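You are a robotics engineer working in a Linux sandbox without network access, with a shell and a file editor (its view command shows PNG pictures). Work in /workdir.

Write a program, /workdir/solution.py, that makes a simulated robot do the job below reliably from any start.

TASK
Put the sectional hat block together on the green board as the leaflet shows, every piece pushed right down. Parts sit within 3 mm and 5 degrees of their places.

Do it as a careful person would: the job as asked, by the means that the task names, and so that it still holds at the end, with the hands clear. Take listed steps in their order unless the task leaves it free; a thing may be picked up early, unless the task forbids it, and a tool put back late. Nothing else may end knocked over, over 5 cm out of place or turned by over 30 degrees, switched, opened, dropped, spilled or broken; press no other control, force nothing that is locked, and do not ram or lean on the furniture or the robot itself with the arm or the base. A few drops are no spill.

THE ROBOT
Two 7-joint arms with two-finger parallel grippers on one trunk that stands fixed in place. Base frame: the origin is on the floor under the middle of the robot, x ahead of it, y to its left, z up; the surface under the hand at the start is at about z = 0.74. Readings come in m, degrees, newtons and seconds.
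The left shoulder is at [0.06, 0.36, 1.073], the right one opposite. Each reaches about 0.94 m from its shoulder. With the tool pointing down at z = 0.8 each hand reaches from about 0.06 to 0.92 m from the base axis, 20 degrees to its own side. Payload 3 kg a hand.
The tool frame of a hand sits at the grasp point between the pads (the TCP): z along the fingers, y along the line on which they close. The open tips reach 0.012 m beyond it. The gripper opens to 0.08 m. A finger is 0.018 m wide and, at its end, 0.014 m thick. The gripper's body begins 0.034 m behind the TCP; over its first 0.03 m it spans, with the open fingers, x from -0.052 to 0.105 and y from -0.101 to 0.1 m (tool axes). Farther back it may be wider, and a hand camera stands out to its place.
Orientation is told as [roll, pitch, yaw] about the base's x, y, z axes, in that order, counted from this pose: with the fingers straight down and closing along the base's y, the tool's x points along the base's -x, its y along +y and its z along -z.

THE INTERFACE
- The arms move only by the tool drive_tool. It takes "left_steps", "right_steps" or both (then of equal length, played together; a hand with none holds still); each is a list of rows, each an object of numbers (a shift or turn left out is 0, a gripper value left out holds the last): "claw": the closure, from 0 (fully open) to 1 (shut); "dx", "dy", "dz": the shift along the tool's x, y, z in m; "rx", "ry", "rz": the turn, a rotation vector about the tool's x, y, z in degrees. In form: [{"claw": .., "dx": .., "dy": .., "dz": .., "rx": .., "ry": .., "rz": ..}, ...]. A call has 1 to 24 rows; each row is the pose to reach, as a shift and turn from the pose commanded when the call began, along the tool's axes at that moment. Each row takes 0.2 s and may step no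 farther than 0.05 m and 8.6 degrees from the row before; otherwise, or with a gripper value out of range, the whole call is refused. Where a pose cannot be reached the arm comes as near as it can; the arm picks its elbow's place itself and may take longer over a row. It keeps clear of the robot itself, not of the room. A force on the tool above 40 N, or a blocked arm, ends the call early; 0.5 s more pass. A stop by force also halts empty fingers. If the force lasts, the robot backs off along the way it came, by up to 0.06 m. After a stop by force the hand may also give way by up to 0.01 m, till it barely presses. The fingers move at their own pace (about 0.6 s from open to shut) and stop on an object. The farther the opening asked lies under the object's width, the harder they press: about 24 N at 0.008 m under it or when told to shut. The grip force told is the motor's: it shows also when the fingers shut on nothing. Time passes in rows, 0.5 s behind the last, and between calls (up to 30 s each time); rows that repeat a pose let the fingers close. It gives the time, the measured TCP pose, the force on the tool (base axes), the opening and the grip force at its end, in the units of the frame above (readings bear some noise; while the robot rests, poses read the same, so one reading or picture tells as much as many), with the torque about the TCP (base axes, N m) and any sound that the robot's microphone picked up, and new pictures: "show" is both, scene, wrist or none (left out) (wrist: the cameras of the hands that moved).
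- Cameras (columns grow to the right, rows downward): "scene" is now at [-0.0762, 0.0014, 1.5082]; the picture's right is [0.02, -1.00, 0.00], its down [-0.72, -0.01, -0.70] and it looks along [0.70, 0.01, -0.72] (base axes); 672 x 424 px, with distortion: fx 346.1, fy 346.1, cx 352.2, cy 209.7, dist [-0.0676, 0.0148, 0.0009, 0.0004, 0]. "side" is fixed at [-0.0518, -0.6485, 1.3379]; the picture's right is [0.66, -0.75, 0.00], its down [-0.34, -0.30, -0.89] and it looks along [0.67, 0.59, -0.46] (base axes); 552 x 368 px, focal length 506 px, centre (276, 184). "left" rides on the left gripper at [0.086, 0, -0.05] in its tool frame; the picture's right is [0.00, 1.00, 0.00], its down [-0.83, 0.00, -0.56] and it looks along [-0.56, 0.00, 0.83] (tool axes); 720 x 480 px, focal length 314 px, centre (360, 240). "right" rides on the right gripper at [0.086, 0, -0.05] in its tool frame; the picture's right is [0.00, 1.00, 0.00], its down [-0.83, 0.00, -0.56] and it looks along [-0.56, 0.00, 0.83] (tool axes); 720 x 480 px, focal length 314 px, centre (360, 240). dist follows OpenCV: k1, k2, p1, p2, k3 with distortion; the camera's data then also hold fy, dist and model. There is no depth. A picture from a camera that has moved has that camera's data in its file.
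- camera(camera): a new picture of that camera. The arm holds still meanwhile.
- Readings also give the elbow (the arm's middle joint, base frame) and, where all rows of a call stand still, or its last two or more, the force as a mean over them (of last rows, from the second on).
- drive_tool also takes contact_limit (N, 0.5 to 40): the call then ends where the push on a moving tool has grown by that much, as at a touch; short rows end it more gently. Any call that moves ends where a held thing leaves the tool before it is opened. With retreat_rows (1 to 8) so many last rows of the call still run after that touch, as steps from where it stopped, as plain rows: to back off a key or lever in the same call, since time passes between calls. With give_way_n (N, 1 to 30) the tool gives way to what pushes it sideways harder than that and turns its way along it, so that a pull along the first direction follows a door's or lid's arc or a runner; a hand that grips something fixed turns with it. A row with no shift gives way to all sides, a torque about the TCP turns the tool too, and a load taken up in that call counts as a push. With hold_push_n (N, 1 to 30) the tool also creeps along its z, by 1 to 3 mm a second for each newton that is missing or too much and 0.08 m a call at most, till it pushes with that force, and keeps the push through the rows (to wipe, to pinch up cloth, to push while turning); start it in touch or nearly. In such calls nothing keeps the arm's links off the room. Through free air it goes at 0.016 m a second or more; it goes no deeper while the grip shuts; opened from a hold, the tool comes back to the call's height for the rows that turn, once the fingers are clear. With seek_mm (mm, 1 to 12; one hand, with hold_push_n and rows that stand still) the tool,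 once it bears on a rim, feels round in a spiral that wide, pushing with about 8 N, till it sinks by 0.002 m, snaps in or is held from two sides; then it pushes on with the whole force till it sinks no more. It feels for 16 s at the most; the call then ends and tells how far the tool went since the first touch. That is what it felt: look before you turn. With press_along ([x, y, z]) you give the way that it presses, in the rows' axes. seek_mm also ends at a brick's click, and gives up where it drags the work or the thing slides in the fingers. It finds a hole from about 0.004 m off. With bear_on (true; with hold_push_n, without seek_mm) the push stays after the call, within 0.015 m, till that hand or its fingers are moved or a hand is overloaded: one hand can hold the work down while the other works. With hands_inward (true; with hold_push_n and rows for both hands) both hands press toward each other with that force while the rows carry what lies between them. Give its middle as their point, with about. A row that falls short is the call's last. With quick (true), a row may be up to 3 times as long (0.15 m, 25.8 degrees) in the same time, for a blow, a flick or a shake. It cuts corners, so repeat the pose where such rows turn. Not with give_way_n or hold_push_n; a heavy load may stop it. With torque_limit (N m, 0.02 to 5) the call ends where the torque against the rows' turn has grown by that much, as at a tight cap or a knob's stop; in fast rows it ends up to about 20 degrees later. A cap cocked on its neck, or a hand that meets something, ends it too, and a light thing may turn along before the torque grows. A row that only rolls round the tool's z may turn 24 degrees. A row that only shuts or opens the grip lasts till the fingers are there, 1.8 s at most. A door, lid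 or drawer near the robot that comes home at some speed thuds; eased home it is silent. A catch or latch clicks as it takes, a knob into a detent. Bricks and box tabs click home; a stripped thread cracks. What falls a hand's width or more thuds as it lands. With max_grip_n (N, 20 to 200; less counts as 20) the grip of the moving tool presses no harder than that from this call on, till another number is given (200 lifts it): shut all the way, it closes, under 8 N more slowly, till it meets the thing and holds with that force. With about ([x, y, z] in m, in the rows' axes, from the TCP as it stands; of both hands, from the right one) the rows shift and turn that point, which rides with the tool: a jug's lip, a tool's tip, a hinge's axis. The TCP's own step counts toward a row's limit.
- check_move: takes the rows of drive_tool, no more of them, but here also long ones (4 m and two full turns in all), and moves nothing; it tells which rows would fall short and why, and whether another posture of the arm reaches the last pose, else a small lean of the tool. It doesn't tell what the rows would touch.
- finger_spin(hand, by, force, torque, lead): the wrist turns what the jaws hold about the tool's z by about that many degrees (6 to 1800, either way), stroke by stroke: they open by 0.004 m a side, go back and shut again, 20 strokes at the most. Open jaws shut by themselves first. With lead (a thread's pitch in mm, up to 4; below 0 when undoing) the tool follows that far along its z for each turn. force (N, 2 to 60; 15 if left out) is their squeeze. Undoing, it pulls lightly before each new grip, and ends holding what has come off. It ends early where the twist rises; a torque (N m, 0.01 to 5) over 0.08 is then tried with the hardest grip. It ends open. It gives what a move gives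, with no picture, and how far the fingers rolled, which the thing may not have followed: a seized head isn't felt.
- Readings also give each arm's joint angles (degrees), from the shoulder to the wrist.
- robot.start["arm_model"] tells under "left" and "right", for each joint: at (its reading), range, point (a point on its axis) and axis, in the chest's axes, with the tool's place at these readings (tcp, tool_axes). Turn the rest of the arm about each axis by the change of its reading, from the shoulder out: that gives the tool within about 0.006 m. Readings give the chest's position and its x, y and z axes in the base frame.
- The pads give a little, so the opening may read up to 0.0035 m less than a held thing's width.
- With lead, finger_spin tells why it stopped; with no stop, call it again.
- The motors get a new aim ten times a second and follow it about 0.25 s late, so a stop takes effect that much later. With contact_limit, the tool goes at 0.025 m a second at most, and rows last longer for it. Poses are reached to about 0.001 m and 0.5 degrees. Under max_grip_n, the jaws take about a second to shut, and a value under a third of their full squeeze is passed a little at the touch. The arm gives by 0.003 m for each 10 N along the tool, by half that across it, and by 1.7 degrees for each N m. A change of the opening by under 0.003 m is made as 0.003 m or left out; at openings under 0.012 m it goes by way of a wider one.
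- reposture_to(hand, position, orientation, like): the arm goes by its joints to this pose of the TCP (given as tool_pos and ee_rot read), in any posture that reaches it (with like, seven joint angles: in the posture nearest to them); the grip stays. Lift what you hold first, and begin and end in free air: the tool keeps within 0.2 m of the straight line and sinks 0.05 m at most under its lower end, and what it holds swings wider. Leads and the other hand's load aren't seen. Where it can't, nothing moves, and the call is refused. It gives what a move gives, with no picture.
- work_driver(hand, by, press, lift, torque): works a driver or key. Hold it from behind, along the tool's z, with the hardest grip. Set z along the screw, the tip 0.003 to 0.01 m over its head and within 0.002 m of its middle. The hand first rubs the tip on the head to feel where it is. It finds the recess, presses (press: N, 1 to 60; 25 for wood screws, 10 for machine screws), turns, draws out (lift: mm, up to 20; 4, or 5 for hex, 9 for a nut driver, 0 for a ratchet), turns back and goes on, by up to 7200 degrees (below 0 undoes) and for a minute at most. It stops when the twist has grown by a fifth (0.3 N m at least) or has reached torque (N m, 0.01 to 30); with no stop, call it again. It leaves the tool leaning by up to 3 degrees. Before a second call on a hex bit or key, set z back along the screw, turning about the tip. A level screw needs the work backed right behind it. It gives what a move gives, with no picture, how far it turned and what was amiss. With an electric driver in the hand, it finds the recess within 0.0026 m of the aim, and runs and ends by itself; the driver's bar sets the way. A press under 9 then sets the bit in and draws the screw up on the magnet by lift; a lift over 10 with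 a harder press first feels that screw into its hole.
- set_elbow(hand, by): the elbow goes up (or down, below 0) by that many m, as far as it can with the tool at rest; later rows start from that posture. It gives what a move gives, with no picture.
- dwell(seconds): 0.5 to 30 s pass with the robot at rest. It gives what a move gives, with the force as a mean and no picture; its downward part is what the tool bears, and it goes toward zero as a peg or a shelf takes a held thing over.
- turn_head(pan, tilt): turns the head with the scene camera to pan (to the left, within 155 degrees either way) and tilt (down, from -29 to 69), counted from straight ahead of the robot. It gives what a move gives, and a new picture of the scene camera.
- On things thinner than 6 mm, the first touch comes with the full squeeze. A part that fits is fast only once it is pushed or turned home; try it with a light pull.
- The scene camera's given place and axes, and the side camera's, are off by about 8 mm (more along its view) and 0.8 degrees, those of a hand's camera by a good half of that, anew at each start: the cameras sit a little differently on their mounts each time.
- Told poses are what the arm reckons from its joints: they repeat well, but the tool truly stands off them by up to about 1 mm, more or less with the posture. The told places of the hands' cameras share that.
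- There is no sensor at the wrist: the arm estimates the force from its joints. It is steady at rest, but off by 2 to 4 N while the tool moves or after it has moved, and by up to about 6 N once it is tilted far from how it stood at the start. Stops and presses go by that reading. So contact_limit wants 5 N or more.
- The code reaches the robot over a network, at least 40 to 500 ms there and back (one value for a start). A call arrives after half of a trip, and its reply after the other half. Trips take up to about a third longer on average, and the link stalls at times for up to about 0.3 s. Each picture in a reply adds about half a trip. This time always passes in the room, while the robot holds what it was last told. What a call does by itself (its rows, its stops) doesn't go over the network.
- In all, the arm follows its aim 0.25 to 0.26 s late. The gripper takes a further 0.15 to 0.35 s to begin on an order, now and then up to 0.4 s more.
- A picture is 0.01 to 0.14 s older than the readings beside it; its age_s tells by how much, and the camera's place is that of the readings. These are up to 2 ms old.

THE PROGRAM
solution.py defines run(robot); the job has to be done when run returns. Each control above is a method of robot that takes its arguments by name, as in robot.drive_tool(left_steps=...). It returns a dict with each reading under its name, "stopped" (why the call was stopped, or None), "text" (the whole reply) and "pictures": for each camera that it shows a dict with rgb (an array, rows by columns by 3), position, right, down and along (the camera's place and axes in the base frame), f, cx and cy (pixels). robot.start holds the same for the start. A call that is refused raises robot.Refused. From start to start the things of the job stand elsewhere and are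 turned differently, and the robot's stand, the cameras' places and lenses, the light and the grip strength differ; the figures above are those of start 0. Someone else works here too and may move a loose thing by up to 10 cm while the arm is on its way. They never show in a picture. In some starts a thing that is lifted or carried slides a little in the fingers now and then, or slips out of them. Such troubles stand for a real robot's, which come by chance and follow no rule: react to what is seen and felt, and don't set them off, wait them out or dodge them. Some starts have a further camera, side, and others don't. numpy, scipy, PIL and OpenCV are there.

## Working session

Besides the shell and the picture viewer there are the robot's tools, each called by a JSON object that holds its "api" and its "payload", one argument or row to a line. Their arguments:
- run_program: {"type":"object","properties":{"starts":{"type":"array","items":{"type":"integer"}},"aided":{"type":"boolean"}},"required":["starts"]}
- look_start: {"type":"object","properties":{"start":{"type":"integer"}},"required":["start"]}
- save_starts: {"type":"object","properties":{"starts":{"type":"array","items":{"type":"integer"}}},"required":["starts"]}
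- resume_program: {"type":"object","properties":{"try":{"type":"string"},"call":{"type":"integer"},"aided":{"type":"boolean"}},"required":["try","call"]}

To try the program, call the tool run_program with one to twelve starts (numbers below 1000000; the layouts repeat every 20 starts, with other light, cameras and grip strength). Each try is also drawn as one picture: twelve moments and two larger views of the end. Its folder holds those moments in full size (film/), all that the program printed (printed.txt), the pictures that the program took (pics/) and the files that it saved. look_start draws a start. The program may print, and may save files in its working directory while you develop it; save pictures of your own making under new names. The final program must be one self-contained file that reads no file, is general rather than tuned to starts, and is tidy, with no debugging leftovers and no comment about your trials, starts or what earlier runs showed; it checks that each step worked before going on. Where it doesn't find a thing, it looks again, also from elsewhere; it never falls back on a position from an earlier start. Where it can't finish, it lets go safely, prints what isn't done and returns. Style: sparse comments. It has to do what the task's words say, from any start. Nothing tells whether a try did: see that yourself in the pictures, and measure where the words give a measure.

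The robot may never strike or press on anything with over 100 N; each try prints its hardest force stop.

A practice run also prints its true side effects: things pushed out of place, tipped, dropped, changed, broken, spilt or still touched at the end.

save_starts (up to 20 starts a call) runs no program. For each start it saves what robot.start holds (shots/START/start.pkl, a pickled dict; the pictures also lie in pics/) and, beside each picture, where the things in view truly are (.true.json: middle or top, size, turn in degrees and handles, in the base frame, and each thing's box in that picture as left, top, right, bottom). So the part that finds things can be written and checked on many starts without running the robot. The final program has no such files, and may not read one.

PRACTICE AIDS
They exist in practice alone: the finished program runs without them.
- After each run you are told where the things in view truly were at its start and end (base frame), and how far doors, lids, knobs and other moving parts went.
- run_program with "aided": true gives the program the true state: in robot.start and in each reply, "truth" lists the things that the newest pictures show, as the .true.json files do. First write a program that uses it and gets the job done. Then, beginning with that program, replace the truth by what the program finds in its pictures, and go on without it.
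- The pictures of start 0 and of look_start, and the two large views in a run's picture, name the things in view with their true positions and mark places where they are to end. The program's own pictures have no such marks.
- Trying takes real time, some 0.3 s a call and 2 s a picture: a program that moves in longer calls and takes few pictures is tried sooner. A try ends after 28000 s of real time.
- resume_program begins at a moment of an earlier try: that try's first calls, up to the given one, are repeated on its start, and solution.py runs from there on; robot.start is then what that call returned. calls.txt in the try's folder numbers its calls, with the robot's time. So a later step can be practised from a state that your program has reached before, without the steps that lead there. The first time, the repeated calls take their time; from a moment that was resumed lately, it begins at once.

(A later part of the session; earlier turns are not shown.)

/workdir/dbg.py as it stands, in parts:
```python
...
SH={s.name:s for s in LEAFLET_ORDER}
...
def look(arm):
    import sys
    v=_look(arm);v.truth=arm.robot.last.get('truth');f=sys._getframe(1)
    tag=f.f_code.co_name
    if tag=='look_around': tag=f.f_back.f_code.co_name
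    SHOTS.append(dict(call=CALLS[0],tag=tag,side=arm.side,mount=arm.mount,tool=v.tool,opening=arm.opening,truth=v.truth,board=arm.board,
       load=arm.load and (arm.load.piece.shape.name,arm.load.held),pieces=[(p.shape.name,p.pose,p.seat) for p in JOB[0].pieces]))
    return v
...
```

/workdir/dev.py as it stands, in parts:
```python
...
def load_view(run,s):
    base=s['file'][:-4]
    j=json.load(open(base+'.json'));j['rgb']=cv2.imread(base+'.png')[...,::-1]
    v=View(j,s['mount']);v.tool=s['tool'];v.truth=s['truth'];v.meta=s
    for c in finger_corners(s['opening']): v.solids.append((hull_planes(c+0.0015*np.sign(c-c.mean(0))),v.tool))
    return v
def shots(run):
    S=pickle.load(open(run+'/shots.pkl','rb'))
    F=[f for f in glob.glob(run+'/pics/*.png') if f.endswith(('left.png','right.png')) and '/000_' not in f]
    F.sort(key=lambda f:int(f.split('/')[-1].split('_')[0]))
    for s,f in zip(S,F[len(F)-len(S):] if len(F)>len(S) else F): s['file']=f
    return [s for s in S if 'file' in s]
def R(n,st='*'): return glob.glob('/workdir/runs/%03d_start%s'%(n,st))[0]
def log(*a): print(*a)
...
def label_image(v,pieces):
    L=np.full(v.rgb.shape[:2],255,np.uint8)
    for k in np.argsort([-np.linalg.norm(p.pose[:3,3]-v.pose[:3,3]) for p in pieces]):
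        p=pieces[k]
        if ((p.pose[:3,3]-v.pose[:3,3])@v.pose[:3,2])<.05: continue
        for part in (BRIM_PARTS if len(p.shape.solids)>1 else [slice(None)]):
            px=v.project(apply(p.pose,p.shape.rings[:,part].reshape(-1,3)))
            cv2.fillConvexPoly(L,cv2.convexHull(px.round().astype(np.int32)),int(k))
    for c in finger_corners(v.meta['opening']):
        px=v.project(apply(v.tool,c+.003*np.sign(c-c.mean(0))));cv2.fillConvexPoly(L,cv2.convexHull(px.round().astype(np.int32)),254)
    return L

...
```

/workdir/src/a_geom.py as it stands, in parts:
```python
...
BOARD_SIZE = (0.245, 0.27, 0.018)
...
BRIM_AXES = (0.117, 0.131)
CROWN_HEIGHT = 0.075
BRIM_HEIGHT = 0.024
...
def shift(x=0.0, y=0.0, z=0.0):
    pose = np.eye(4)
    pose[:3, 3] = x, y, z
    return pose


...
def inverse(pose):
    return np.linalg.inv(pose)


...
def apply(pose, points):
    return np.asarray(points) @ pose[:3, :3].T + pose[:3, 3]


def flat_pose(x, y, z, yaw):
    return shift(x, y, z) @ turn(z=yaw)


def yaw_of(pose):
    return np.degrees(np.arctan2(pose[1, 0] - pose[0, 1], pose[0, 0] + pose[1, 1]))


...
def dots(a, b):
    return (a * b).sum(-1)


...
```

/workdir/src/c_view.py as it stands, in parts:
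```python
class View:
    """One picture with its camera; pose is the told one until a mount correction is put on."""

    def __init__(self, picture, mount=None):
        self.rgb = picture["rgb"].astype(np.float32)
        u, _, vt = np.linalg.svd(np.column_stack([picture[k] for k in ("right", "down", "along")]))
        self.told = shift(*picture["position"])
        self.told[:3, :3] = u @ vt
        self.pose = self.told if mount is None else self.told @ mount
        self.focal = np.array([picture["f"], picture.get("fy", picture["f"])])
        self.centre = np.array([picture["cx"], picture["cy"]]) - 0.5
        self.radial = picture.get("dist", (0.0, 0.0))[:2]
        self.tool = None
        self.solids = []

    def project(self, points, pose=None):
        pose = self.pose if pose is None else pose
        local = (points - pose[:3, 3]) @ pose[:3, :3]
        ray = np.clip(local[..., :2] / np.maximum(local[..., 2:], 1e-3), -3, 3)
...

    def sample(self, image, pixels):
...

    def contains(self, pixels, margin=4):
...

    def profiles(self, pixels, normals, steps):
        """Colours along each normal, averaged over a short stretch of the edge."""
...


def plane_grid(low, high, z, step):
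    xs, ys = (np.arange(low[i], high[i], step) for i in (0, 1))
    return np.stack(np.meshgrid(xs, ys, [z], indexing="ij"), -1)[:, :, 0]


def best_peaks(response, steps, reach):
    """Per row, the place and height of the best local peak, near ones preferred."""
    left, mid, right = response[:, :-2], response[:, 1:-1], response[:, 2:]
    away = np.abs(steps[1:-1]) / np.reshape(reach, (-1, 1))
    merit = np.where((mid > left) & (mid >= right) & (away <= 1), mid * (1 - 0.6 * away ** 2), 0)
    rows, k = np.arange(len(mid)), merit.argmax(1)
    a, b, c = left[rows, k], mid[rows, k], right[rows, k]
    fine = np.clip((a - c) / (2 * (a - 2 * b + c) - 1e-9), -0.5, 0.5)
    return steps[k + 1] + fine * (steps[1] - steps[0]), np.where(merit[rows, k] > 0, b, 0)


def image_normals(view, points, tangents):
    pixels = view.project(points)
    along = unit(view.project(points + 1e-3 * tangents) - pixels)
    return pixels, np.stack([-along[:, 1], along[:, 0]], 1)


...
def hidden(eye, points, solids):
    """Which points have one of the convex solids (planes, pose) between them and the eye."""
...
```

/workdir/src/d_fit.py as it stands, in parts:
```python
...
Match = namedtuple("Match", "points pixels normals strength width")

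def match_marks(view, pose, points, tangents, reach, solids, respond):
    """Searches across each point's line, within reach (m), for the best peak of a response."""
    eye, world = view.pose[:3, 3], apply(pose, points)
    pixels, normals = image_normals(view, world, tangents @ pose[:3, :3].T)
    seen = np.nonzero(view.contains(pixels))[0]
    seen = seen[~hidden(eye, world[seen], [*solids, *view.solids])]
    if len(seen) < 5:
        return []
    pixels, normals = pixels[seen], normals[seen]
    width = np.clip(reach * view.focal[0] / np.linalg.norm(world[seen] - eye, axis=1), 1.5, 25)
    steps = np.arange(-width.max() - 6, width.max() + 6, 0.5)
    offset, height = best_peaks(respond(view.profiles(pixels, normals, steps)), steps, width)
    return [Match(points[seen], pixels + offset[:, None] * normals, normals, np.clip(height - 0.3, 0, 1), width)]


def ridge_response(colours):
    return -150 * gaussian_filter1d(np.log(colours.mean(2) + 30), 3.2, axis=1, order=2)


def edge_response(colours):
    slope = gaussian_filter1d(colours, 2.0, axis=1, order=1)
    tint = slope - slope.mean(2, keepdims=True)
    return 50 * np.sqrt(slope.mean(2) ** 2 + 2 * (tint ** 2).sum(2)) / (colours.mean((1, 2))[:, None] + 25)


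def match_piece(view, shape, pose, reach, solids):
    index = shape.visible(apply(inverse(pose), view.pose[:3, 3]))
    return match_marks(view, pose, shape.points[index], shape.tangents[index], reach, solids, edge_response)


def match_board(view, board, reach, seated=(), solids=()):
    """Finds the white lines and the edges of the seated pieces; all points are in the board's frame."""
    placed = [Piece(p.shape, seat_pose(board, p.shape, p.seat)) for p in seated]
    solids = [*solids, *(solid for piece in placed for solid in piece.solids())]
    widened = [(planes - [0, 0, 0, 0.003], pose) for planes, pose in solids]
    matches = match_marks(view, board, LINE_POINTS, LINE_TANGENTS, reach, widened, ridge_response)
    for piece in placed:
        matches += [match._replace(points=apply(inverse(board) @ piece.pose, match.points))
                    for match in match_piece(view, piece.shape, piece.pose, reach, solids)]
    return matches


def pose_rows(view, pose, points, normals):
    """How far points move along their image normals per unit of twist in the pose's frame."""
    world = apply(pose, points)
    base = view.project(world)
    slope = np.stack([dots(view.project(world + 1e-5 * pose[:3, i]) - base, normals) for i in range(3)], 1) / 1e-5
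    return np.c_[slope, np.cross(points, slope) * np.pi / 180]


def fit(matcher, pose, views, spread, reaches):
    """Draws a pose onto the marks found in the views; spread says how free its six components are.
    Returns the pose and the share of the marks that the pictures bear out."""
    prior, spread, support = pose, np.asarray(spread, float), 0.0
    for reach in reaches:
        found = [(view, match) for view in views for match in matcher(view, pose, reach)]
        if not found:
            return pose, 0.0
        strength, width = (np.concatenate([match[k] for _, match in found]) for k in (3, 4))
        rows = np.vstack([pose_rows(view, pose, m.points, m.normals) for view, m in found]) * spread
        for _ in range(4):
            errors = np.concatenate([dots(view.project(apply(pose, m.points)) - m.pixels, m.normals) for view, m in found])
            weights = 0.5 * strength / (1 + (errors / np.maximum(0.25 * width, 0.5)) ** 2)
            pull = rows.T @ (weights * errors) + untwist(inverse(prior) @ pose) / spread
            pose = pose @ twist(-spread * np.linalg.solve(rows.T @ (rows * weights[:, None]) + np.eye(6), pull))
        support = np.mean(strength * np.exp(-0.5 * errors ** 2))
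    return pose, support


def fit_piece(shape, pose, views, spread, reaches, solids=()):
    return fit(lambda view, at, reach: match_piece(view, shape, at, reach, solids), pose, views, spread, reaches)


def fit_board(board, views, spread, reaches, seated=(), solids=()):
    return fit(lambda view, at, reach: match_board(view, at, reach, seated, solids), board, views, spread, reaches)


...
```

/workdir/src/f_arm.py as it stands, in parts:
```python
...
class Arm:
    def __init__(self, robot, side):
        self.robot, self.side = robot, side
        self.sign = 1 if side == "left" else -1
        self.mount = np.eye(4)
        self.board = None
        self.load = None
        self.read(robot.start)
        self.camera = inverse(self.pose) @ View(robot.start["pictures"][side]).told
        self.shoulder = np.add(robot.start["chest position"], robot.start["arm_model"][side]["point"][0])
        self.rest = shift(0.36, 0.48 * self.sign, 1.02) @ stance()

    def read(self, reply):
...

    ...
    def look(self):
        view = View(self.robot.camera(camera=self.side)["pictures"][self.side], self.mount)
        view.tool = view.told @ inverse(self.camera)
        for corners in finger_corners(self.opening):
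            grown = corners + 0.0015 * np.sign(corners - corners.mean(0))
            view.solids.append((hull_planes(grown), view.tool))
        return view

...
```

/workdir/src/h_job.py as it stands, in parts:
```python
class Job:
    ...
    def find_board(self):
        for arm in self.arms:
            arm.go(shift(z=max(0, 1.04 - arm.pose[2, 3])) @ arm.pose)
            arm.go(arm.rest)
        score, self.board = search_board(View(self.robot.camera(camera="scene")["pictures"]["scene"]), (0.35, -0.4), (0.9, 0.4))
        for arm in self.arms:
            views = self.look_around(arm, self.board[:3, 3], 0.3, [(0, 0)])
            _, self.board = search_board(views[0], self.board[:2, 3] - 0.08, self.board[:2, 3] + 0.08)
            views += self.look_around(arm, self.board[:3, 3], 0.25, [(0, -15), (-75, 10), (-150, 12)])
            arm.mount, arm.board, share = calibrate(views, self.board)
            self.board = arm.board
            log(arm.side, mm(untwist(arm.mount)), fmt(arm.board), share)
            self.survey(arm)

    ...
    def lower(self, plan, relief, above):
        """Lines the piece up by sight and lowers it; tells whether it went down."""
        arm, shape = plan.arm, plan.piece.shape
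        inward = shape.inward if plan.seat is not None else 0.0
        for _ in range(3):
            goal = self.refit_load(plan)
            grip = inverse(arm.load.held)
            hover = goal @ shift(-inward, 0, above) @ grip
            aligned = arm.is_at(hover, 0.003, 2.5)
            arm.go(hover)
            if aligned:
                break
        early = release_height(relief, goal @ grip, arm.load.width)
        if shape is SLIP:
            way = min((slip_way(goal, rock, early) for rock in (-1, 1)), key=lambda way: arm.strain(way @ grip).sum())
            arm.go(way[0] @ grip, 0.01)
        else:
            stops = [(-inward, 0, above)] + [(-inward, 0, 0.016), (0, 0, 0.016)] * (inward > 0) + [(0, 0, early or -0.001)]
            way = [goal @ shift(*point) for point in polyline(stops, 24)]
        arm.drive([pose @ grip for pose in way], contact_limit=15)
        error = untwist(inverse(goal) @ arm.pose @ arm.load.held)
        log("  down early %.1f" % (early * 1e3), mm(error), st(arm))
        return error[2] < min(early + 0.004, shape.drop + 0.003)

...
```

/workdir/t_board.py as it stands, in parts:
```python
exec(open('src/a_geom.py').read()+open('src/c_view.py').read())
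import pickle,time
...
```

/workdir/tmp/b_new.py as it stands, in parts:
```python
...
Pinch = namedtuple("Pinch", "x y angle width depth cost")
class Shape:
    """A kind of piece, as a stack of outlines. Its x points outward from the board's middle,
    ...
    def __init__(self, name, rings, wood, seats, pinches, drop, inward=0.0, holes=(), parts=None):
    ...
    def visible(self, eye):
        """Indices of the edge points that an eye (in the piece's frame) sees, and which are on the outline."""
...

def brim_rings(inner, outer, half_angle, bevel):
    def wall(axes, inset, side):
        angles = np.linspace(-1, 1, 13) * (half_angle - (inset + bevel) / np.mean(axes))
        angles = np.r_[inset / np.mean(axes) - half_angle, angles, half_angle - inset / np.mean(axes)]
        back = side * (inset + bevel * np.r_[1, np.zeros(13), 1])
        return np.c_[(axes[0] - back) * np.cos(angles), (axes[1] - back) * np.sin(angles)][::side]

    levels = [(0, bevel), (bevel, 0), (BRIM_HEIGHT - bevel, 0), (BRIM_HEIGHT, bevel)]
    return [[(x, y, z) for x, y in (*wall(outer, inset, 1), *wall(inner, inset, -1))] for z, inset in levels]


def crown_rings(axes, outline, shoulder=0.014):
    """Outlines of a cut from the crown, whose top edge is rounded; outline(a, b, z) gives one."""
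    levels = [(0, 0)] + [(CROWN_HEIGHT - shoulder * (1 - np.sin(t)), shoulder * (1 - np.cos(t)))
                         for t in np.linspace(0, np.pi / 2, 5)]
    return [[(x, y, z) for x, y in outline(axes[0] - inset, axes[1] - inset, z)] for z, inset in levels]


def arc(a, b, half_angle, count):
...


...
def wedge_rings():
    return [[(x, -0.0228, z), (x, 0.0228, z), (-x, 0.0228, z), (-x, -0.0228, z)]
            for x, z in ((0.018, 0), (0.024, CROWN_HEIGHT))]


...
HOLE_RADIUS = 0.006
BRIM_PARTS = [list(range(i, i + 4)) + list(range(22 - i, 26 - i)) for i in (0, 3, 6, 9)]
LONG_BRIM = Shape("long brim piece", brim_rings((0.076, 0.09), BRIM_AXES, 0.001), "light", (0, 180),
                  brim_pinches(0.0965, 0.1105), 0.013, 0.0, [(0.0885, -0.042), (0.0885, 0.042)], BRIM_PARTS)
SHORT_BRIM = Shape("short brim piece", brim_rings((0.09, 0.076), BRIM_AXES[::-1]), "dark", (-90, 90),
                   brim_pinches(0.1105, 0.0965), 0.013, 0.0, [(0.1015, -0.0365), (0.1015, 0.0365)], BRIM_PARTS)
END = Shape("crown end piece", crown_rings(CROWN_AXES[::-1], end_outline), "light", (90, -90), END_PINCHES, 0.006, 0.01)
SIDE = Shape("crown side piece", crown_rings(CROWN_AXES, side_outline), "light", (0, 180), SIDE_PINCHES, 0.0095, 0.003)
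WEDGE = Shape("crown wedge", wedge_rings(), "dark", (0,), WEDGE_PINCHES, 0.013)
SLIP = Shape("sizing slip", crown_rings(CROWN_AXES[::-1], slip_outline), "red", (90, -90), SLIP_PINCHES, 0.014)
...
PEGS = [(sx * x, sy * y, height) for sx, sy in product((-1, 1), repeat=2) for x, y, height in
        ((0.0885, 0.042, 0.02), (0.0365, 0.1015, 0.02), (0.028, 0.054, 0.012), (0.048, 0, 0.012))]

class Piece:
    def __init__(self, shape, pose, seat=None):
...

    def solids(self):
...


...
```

View /workdir/tmp/m.png

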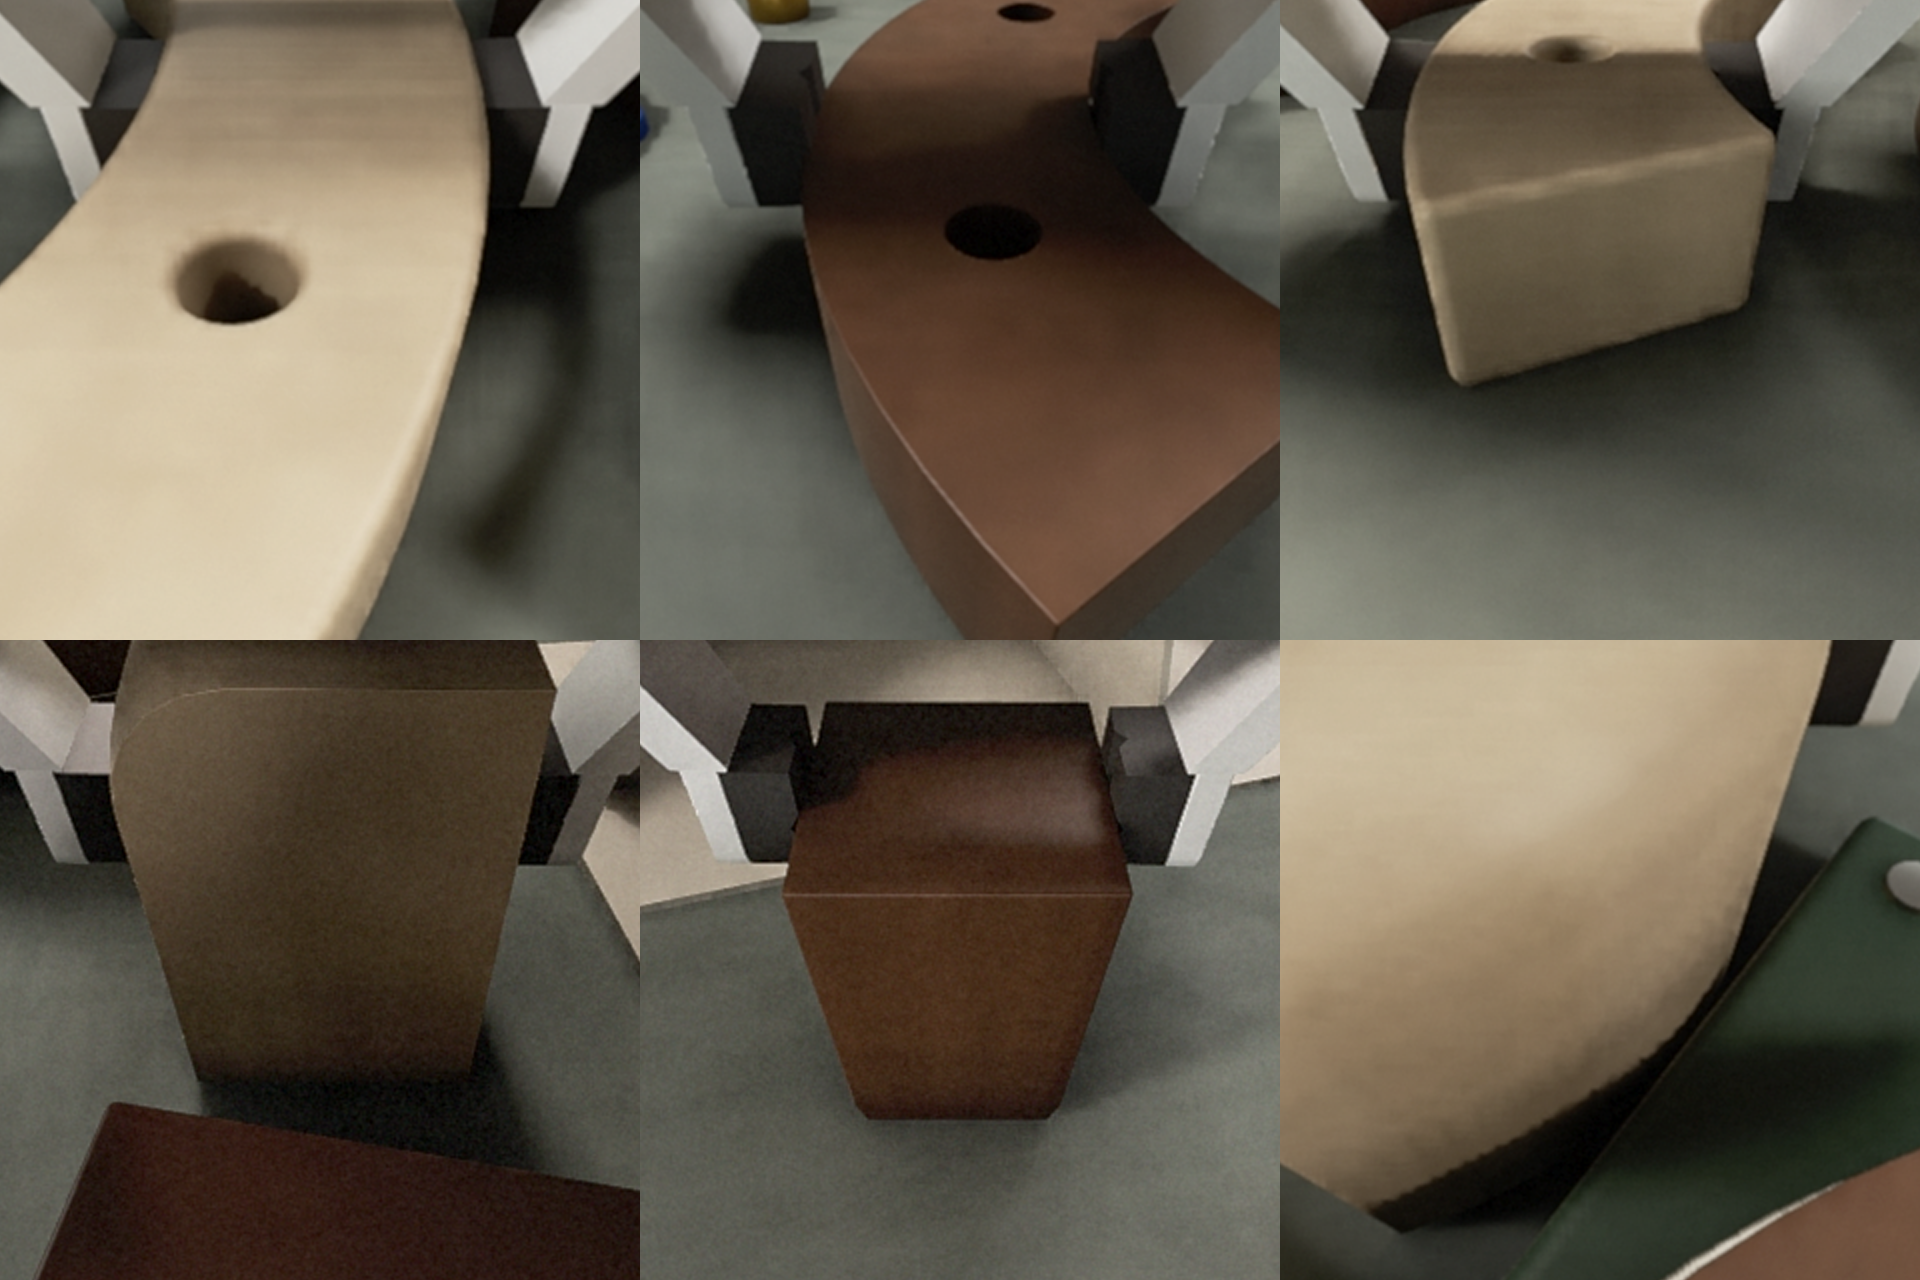

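```bash
cd /workdir; cp tmp/b_new.py src/b_shapes.py; python - <<'E'
s=open('src/b_shapes.py').read()
a=s.index("def brim_rings");b=s.index("def crown_rings")
s=s[:a]+'''def brim_rings(inner, outer, half_angle, bevel=0.0):
    def wall(axes, inset, side):
        end = half_angle - inset / np.mean(axes)
        points = arc(*np.subtract(axes, side * inset), end - bevel / np.mean(axes), 13)
        first, last = arc(*np.subtract(axes, side * (inset + bevel)), end, 2)
        return ([first, *points, last] if bevel else points)[::side]

    levels = [(0, bevel), (bevel, 0), (BRIM_HEIGHT - bevel, 0), (BRIM_HEIGHT, bevel)][::1 if bevel else 3]
    return [[(x, y, z) for x, y in wall(outer, inset, 1) + wall(inner, inset, -1)] for z, inset in levels]


def brim_parts(count):
    """Splits a curved outline with count points on each wall into four nearly convex parts."""
    cuts = np.linspace(0, count - 1, 5).round().astype(int)
    return [np.r_[a:b + 1, 2 * count - 1 - b:2 * count - a] for a, b in zip(cuts, cuts[1:])]


'''+s[b:]
s=s.replace('''    return [[(x, -0.0228, z), (x, 0.0228, z), (-x, 0.0228, z), (-x, -0.0228, z)]
            for x, z in ((0.018, 0), (0.024, CROWN_HEIGHT))]''','''    return [[(x, -y, z), (x, y, z), (-x, y, z), (-x, -y, z)]
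            for x, y, z in ((0.018, 0.021, 0), (0.0183, 0.0228, 0.004), (0.024, 0.0228, CROWN_HEIGHT))]''')
s=s.replace("BRIM_PARTS = [list(range(i, i + 4)) + list(range(22 - i, 26 - i)) for i in (0, 3, 6, 9)]\n","")
s=s.replace("brim_rings((0.076, 0.09), BRIM_AXES, 0.001)","brim_rings((0.076, 0.09), BRIM_AXES, 0.774, 0.0012)")
s=s.replace("brim_rings((0.09, 0.076), BRIM_AXES[::-1])","brim_rings((0.09, 0.076), BRIM_AXES[::-1], 0.774)")
s=s.replace("(0.0885, 0.042)], BRIM_PARTS)","(0.0885, 0.042)], brim_parts(15))").replace("(0.1015, 0.0365)], BRIM_PARTS)","(0.1015, 0.0365)], brim_parts(13))")
s=s.replace("(0.028, 0.054, 0.012), (0.048, 0, 0.012)","(0.028, 0.054, 0.015), (0.048, 0, 0.015)")
open('src/b_shapes.py','w').write(s)

s=open('src/c_view.py').read()
s=s.replace('''    def __init__(self, picture, mount=None):
        self.rgb = picture["rgb"].astype(np.float32)''','''    def __init__(self, picture, mount=None, balance=1.0):
        self.rgb = (picture["rgb"] / balance).astype(np.float32)''')
s=s.replace('''def plane_grid(''','''# The band of redness, log((R + 15) / (G + 15)) with the table as grey, that each wood shows at these levels of R.
RED_LEVELS = (0, 30, 60, 150, 200, 255)
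TINTS = {"light": ((0, 0.12, 0.12, 0.1, 0.06, 0.03), (0.1, 0.33, 0.27, 0.23, 0.19, 0.14)),
         "dark": ((0, 0.2, 0.2, 0.15, 0.11, 0.1), (0.1, 0.58, 0.5, 0.42, 0.35, 0.2)),
         "red": ((0, 0.4, 0.48, 0.42, 0.32, 0.25), (0.1, 1.0, 1.1, 0.9, 0.8, 0.7))}


def likeness(colours, wood):
    """How well colours fit a wood, from 0 to 1; near black nothing can be told."""
    red = colours[..., 0]
    tint = np.log((red + 15) / (colours[..., 1] + 15))
    low, high = (np.interp(red, RED_LEVELS, band) for band in TINTS[wood])
    fit = np.clip(0.5 + np.minimum(tint - low, high - tint) / 0.05, 0, 1)
    return 0.3 + (fit - 0.3) * np.clip(red / 30 - 0.2, 0, 1)


def plane_grid(''')
a=s.index("def best_peaks");b=s.index("def image_normals")
s=s[:a]+'''def best_peaks(response, trust, steps, reach):
    """Per row, the place and clearness (0 to 1) of the best local peak, near and trusted ones preferred."""
    left, mid, right, trust = response[:, :-2], response[:, 1:-1], response[:, 2:], trust[:, 1:-1]
    away = np.abs(steps[1:-1]) / np.reshape(reach, (-1, 1))
    merit = np.where((mid > left) & (mid >= right) & (away <= 1), trust * mid / (3 + mid) * (1 - 0.6 * away ** 2), 0)
    best = np.arange(len(mid)), merit.argmax(1)
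    a, b, c = left[best], mid[best], right[best]
    fine = np.clip((a - c) / (2 * (a - 2 * b + c) - 1e-9), -0.5, 0.5)
    return steps[best[1] + 1] + fine * (steps[1] - steps[0]), (merit[best] > 0) * trust[best] * np.clip(b - 0.3, 0, 1)


'''+s[b:]
open('src/c_view.py','w').write(s)

s=open('src/d_fit.py').read()
a=s.index("def match_marks");b=s.index("def match_board")
s=s[:a]+'''def match_marks(view, pose, points, tangents, reach, solids, respond):
    """Searches across each point's line, within reach (m), for the best peak of a response."""
    eye, world = view.pose[:3, 3], apply(pose, points)
    pixels, normals = image_normals(view, world, tangents @ pose[:3, :3].T)
    seen = np.nonzero(view.contains(pixels))[0]
    seen = seen[~hidden(eye, world[seen], [*solids, *view.solids])]
    if len(seen) < 5:
        return []
    pixels, normals = pixels[seen], normals[seen]
    width = np.clip(reach * view.focal[0] / np.linalg.norm(world[seen] - eye, axis=1), 1.5, 25)
    steps = np.arange(-width.max() - 6, width.max() + 6, 0.5)
    offset, strength = best_peaks(*respond(view.profiles(pixels, normals, steps), seen), steps, width)
    return [Match(points[seen], pixels + offset[:, None] * normals, normals, strength, width)]


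def ridge_response(colours, _):
    ridge = -150 * gaussian_filter1d(np.log(colours.mean(2) + 30), 3.2, axis=1, order=2)
    return np.maximum(ridge, 0), np.ones_like(ridge)


def match_piece(view, shape, pose, reach, solids):
    eye = apply(inverse(pose), view.pose[:3, 3])
    index, outline = shape.visible(eye)
    points, tangents = shape.points[index], shape.tangents[index]
    # Directions are chosen so that the image normals point out of the piece.
    tangents = tangents * np.sign(dots(np.cross(points - eye, tangents), shape.faces[index].sum(1)) + 1e-12)[:, None]

    def respond(colours, seen):
        slope = gaussian_filter1d(colours, 2.0, axis=1, order=1)
        tint = slope - slope.mean(2, keepdims=True)
        edge = 50 * np.sqrt(slope.mean(2) ** 2 + 2 * (tint ** 2).sum(2)) / (colours.mean((1, 2))[:, None] + 25)
        wood = likeness(colours, shape.wood)
        inside, outside = np.roll(wood, 4, axis=1), np.roll(wood, -4, axis=1)
        return edge, (0.15 + 0.85 * inside) * np.where(outline[seen, None], 1 - 0.4 * outside, 0.3 + 0.7 * outside)

    return match_marks(view, pose, points, tangents, reach, solids, respond)


'''+s[b:]
s=s.replace('''        strength, width = (np.concatenate([match[k] for _, match in found]) for k in (3, 4))
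''','''        strength, width = (np.concatenate([match[k] for _, match in found]) for k in (3, 4))
''')
s=s.replace("weights = 0.5 * strength / (1 + (errors / np.maximum(0.25 * width, 0.5)) ** 2)","weights = WT * len(views) / len(errors) * strength / (1 + (errors / np.maximum(0.25 * width, 0.5)) ** 2)")
s=s.replace("def pose_rows","WT = 30\n\n\ndef pose_rows")
a=s.index("def fit_piece");b=s.index("def fit_board")
s=s[:a]+'''def fit_piece(shape, pose, views, spread, reaches, solids=(), frame=None):
    """Fits a piece; spread is meant in the given frame, else in the piece's own."""
    frame = pose if frame is None else frame
    offset = inverse(frame) @ pose

    def matcher(view, at, reach):
        return [match._replace(points=apply(offset, match.points))
                for match in match_piece(view, shape, at @ offset, reach, solids)]

    frame, support = fit(matcher, frame, views, spread, reaches)
    return frame @ offset, support


'''+s[b:]
open('src/d_fit.py','w').write(s)

s=open('dev.py').read()
s=s.replace("v=View(j,s['mount']);","v=View(j,s['mount'],s.get('balance',1.0));")
s=s.replace("    return [s for s in S if 'file' in s]","""    S=[s for s in S if 'file' in s]
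    if 'balance' not in S[0]:
        for side in ('left','right'):
            b=[q['board'] for q in S if q['side']==side and q['board'] is not None]
            if not b: continue
            bal=table_tint([load_view(0,s) for s in S if s['side']==side and s['tag']=='find_board'],b[0])
            for s in S:
                if s['side']==side: s['balance']=bal
    return S""")
s=s.replace("(BRIM_PARTS if len(p.shape.solids)>1","(brim_parts(p.shape.rings.shape[1]//2) if len(p.shape.solids)>1")
open('dev.py','w').write(s)
open('src/d_fit.py','a').write('''

def table_tint(views, board):
    """The colour of the table in front of the board, scaled to a green of 1."""
    grid = apply(board, plane_grid((-0.25, -0.3), (-0.15, 0.3), -BOARD_SIZE[2], 0.005))
    colours = np.vstack([view.sample(view.rgb, view.project(grid))[view.contains(view.project(grid))] for view in views]) + 1
    return np.median(colours / colours[:, 1:2], 0) if len(colours) else 1.0
''')
s=open('src/f_arm.py').read()
s=s.replace("        self.mount = np.eye(4)\n","        self.mount = np.eye(4)\n        self.balance = 1.0\n")
s=s.replace('["pictures"][self.side], self.mount)','["pictures"][self.side], self.mount, self.balance)')
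open('src/f_arm.py','w').write(s)
s=open('src/h_job.py').read()
s=s.replace("            self.board = arm.board\n","            self.board, arm.balance = arm.board, table_tint(views, arm.board)\n")
s=s.replace("(-inward, 0, 0.016), (0, 0, 0.016)","(-inward, 0, 0.0195), (0, 0, 0.0195)")
open('src/h_job.py','w').write(s)
s=open('dbg.py').read()
s=s.replace("mount=arm.mount,","mount=arm.mount,balance=arm.balance,")
open('dbg.py','w').write(s)
E
cat > t10.py <<'E'
exec(open('dev.py').read())
# model parameter fit from pick close-ups
import sys
from scipy.optimize import minimize
G={}
for r in sorted(glob.glob('runs/014_*'))+[R(13)]:
    S=shots(r)
    for k,s in enumerate(S):
        if s['tag']=='pick' and k+1<len(S) and S[k+1]['tag']=='refit_load':
            name,held=S[k+1]['load'];v=load_view(0,s);pose=v.tool@held
            others=[x for a,b,c in s['pieces'] if np.linalg.norm(b[:3,3]-pose[:3,3])>.02 for x in Piece(SH[a],b).solids() if np.linalg.norm(b[:3,3]-pose[:3,3])<.2]
            G.setdefault(name,[]).append((pose,[load_view(0,S[k-2]),load_view(0,S[k-1])],v,others))
def score(shape,name,ref):
    out=[]
    for pose,pre,shut,others in G[name][:10]:
        p0=pose@shift(shape.radius-ref.radius)
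        p0=flat_pose(*p0[:2,3],.745 if name=='sizing slip' else .74,yaw_of(p0))
        for V,re in ((pre[1:],(.004,.002,.001)),([shut],(.002,.001,.001))):
            out.append(fit_piece(shape,p0,V,[.003,.003,.0005,.2,.2,3],re,others)[1])
    return np.mean(out)
def mk(ref,rings,holes=(),parts=None): return Shape(ref.name,rings,ref.wood,ref.seats,[Pinch(0,0,0,.04,.02,0)],0,0,holes,parts)
M={'long':(LONG_BRIM,[76,90,117,131,77.4,1.2,88.5,42],lambda x:(brim_rings(x[:2],x[2:4],x[4]*10,x[5]),[(x[6],-x[7]),(x[6],x[7])],brim_parts(15))),
 'short':(SHORT_BRIM,[90,76,131,117,77.4,101.5,36.5],lambda x:(brim_rings(x[:2],x[2:4],x[4]*10),[(x[5],-x[6]),(x[5],x[6])],brim_parts(13))),
 'wedge':(WEDGE,[18,21,4,22.8,24,75],lambda x:([[(a,-b,z),(a,b,z),(-a,b,z),(-a,-b,z)] for a,b,z in ((x[0],x[1],0),(x[0]+(x[4]-x[0])*x[2]/x[5],x[3],x[2]),(x[4],x[3],x[5]))],)),
 'end':(END,[88,74,30,14],lambda x:(crown_rings(x[:2],lambda a,b,z:arc(a,b,np.arccos(x[2]/a),17),x[3]),)),
 'side':(SIDE,[74,18.5,24.5,22.9,14],lambda x:(crown_rings((x[0],.088),lambda a,b,z:[(x[1]+(x[2]-x[1])*z/.075,-x[3])]+arc(a,b,np.arcsin(x[3]/b),5)+[(x[1]+(x[2]-x[1])*z/.075,x[3])],x[4]),)),
 'slip':(SLIP,[74,23.5,29.5,14],lambda x:(crown_rings((.088,x[0]),lambda a,b,z:[(u,sd*b*np.sqrt(1-(u/a)**2)) for u,sd in ((x[1],-1),(x[2],-1),(x[2],1),(x[1],1))],x[3]),))}
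for key in sys.argv[1:]:
    ref,x,f=M[key];x=np.array(x,float);F=lambda x:score(mk(ref,*f(x/1000)),ref.name,ref)
    best=F(x);print(key,len(G[ref.name]),round(best,3))
    for step in (.5,.25,.25):
        for i in range(len(x)):
            for d in (step,-step):
                moved=False
                while True:
                    y=x.copy();y[i]+=d;v=F(y)
                    if v<=best+.0005: break
                    x,best,moved=y,v,True
                if moved: break
        print(' ',x,round(best,3),flush=True)
E
(python t10.py long wedge end > tmp/a.txt &  python t10.py short side slip > tmp/b.txt; wait); cat tmp/a.txt tmp/b.txt
```

```text
long 14 0.75
  [ 76.   90.  117.  131.   77.4   1.2  88.5  42. ] 0.75
  [ 76.    90.   117.   131.    77.4    1.2   88.75  41.75] 0.754
  [ 76.    89.75 117.   131.    77.4    1.2   88.75  41.5 ] 0.755
wedge 4 0.711
  [18.  20.   5.  22.8 24.  74.5] 0.736
  [18.25 20.    5.   22.8  24.   74.5 ] 0.74
  [18.25 20.    5.   22.8  24.   74.5 ] 0.74
end 9 0.82
  [88. 74. 30. 14.] 0.82
  [88.25 74.   30.   14.  ] 0.824
  [88.25 74.   30.   14.  ] 0.824
short 12 0.7
  [ 90.5  76.  131.  116.5  77.4 101.5  36.5] 0.713
  [ 90.5   75.75 131.   116.5   77.4  101.25  36.25] 0.72
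  [ 90.5   75.75 131.   116.5   77.4  101.25  36.25] 0.72
side 8 0.815
  [74.  18.5 24.5 22.9 13.5] 0.817
  [74.  18.5 24.5 22.9 13.5] 0.817
  [74.  18.5 24.5 22.9 13.5] 0.817
slip 8 0.727
  [73.5 23.5 29.5 14. ] 0.735
  [73.25 23.5  29.5  14.  ] 0.737
  [73.25 23.5  29.5  14.  ] 0.737
```

```bash
cd /workdir && ls && wc -l src/*.py *.py && cat build.sh
```

```text
aid.py
aid_survey.py
ba.py
build.sh
cal0.pkl
dbg.py
dev.py
exp1.py
exp2.py
exp3.py
exp4.py
exp5.py
exp6.py
explib.py
fitm.py
joints.txt
log.txt
mont.py
pics
rect.py
runs
shots
show.py
solution.py
src
start0
t10.py
t2.py
t3.py
t4.py
t5.py
t6.py
t7.py
t8.py
t9.py
t_board.py
t_plan.py
tmp
   100 src/a_geom.py
   142 src/b_shapes.py
   129 src/c_view.py
   135 src/d_fit.py
   188 src/f_arm.py
    86 src/g_plan.py
   249 src/h_job.py
    39 aid.py
     3 aid_survey.py
    69 ba.py
    52 dbg.py
    56 dev.py
    65 exp1.py
    29 exp2.py
    44 exp3.py
    23 exp4.py
    21 exp5.py
     4 exp6.py
    40 explib.py
    86 fitm.py
    12 mont.py
    17 rect.py
    15 show.py
  1069 solution.py
    40 t10.py
    20 t2.py
     9 t3.py
    13 t4.py
    17 t5.py
    14 t6.py
     6 t7.py
    29 t8.py
    34 t9.py
    14 t_board.py
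    25 t_plan.py
  2894 total
#!/bin/bash
# ./build.sh extra...  -> solution.py
cat src/*.py dbg.py "$@" > solution.py && python -c "import ast;ast.parse(open('solution.py').read())"
```

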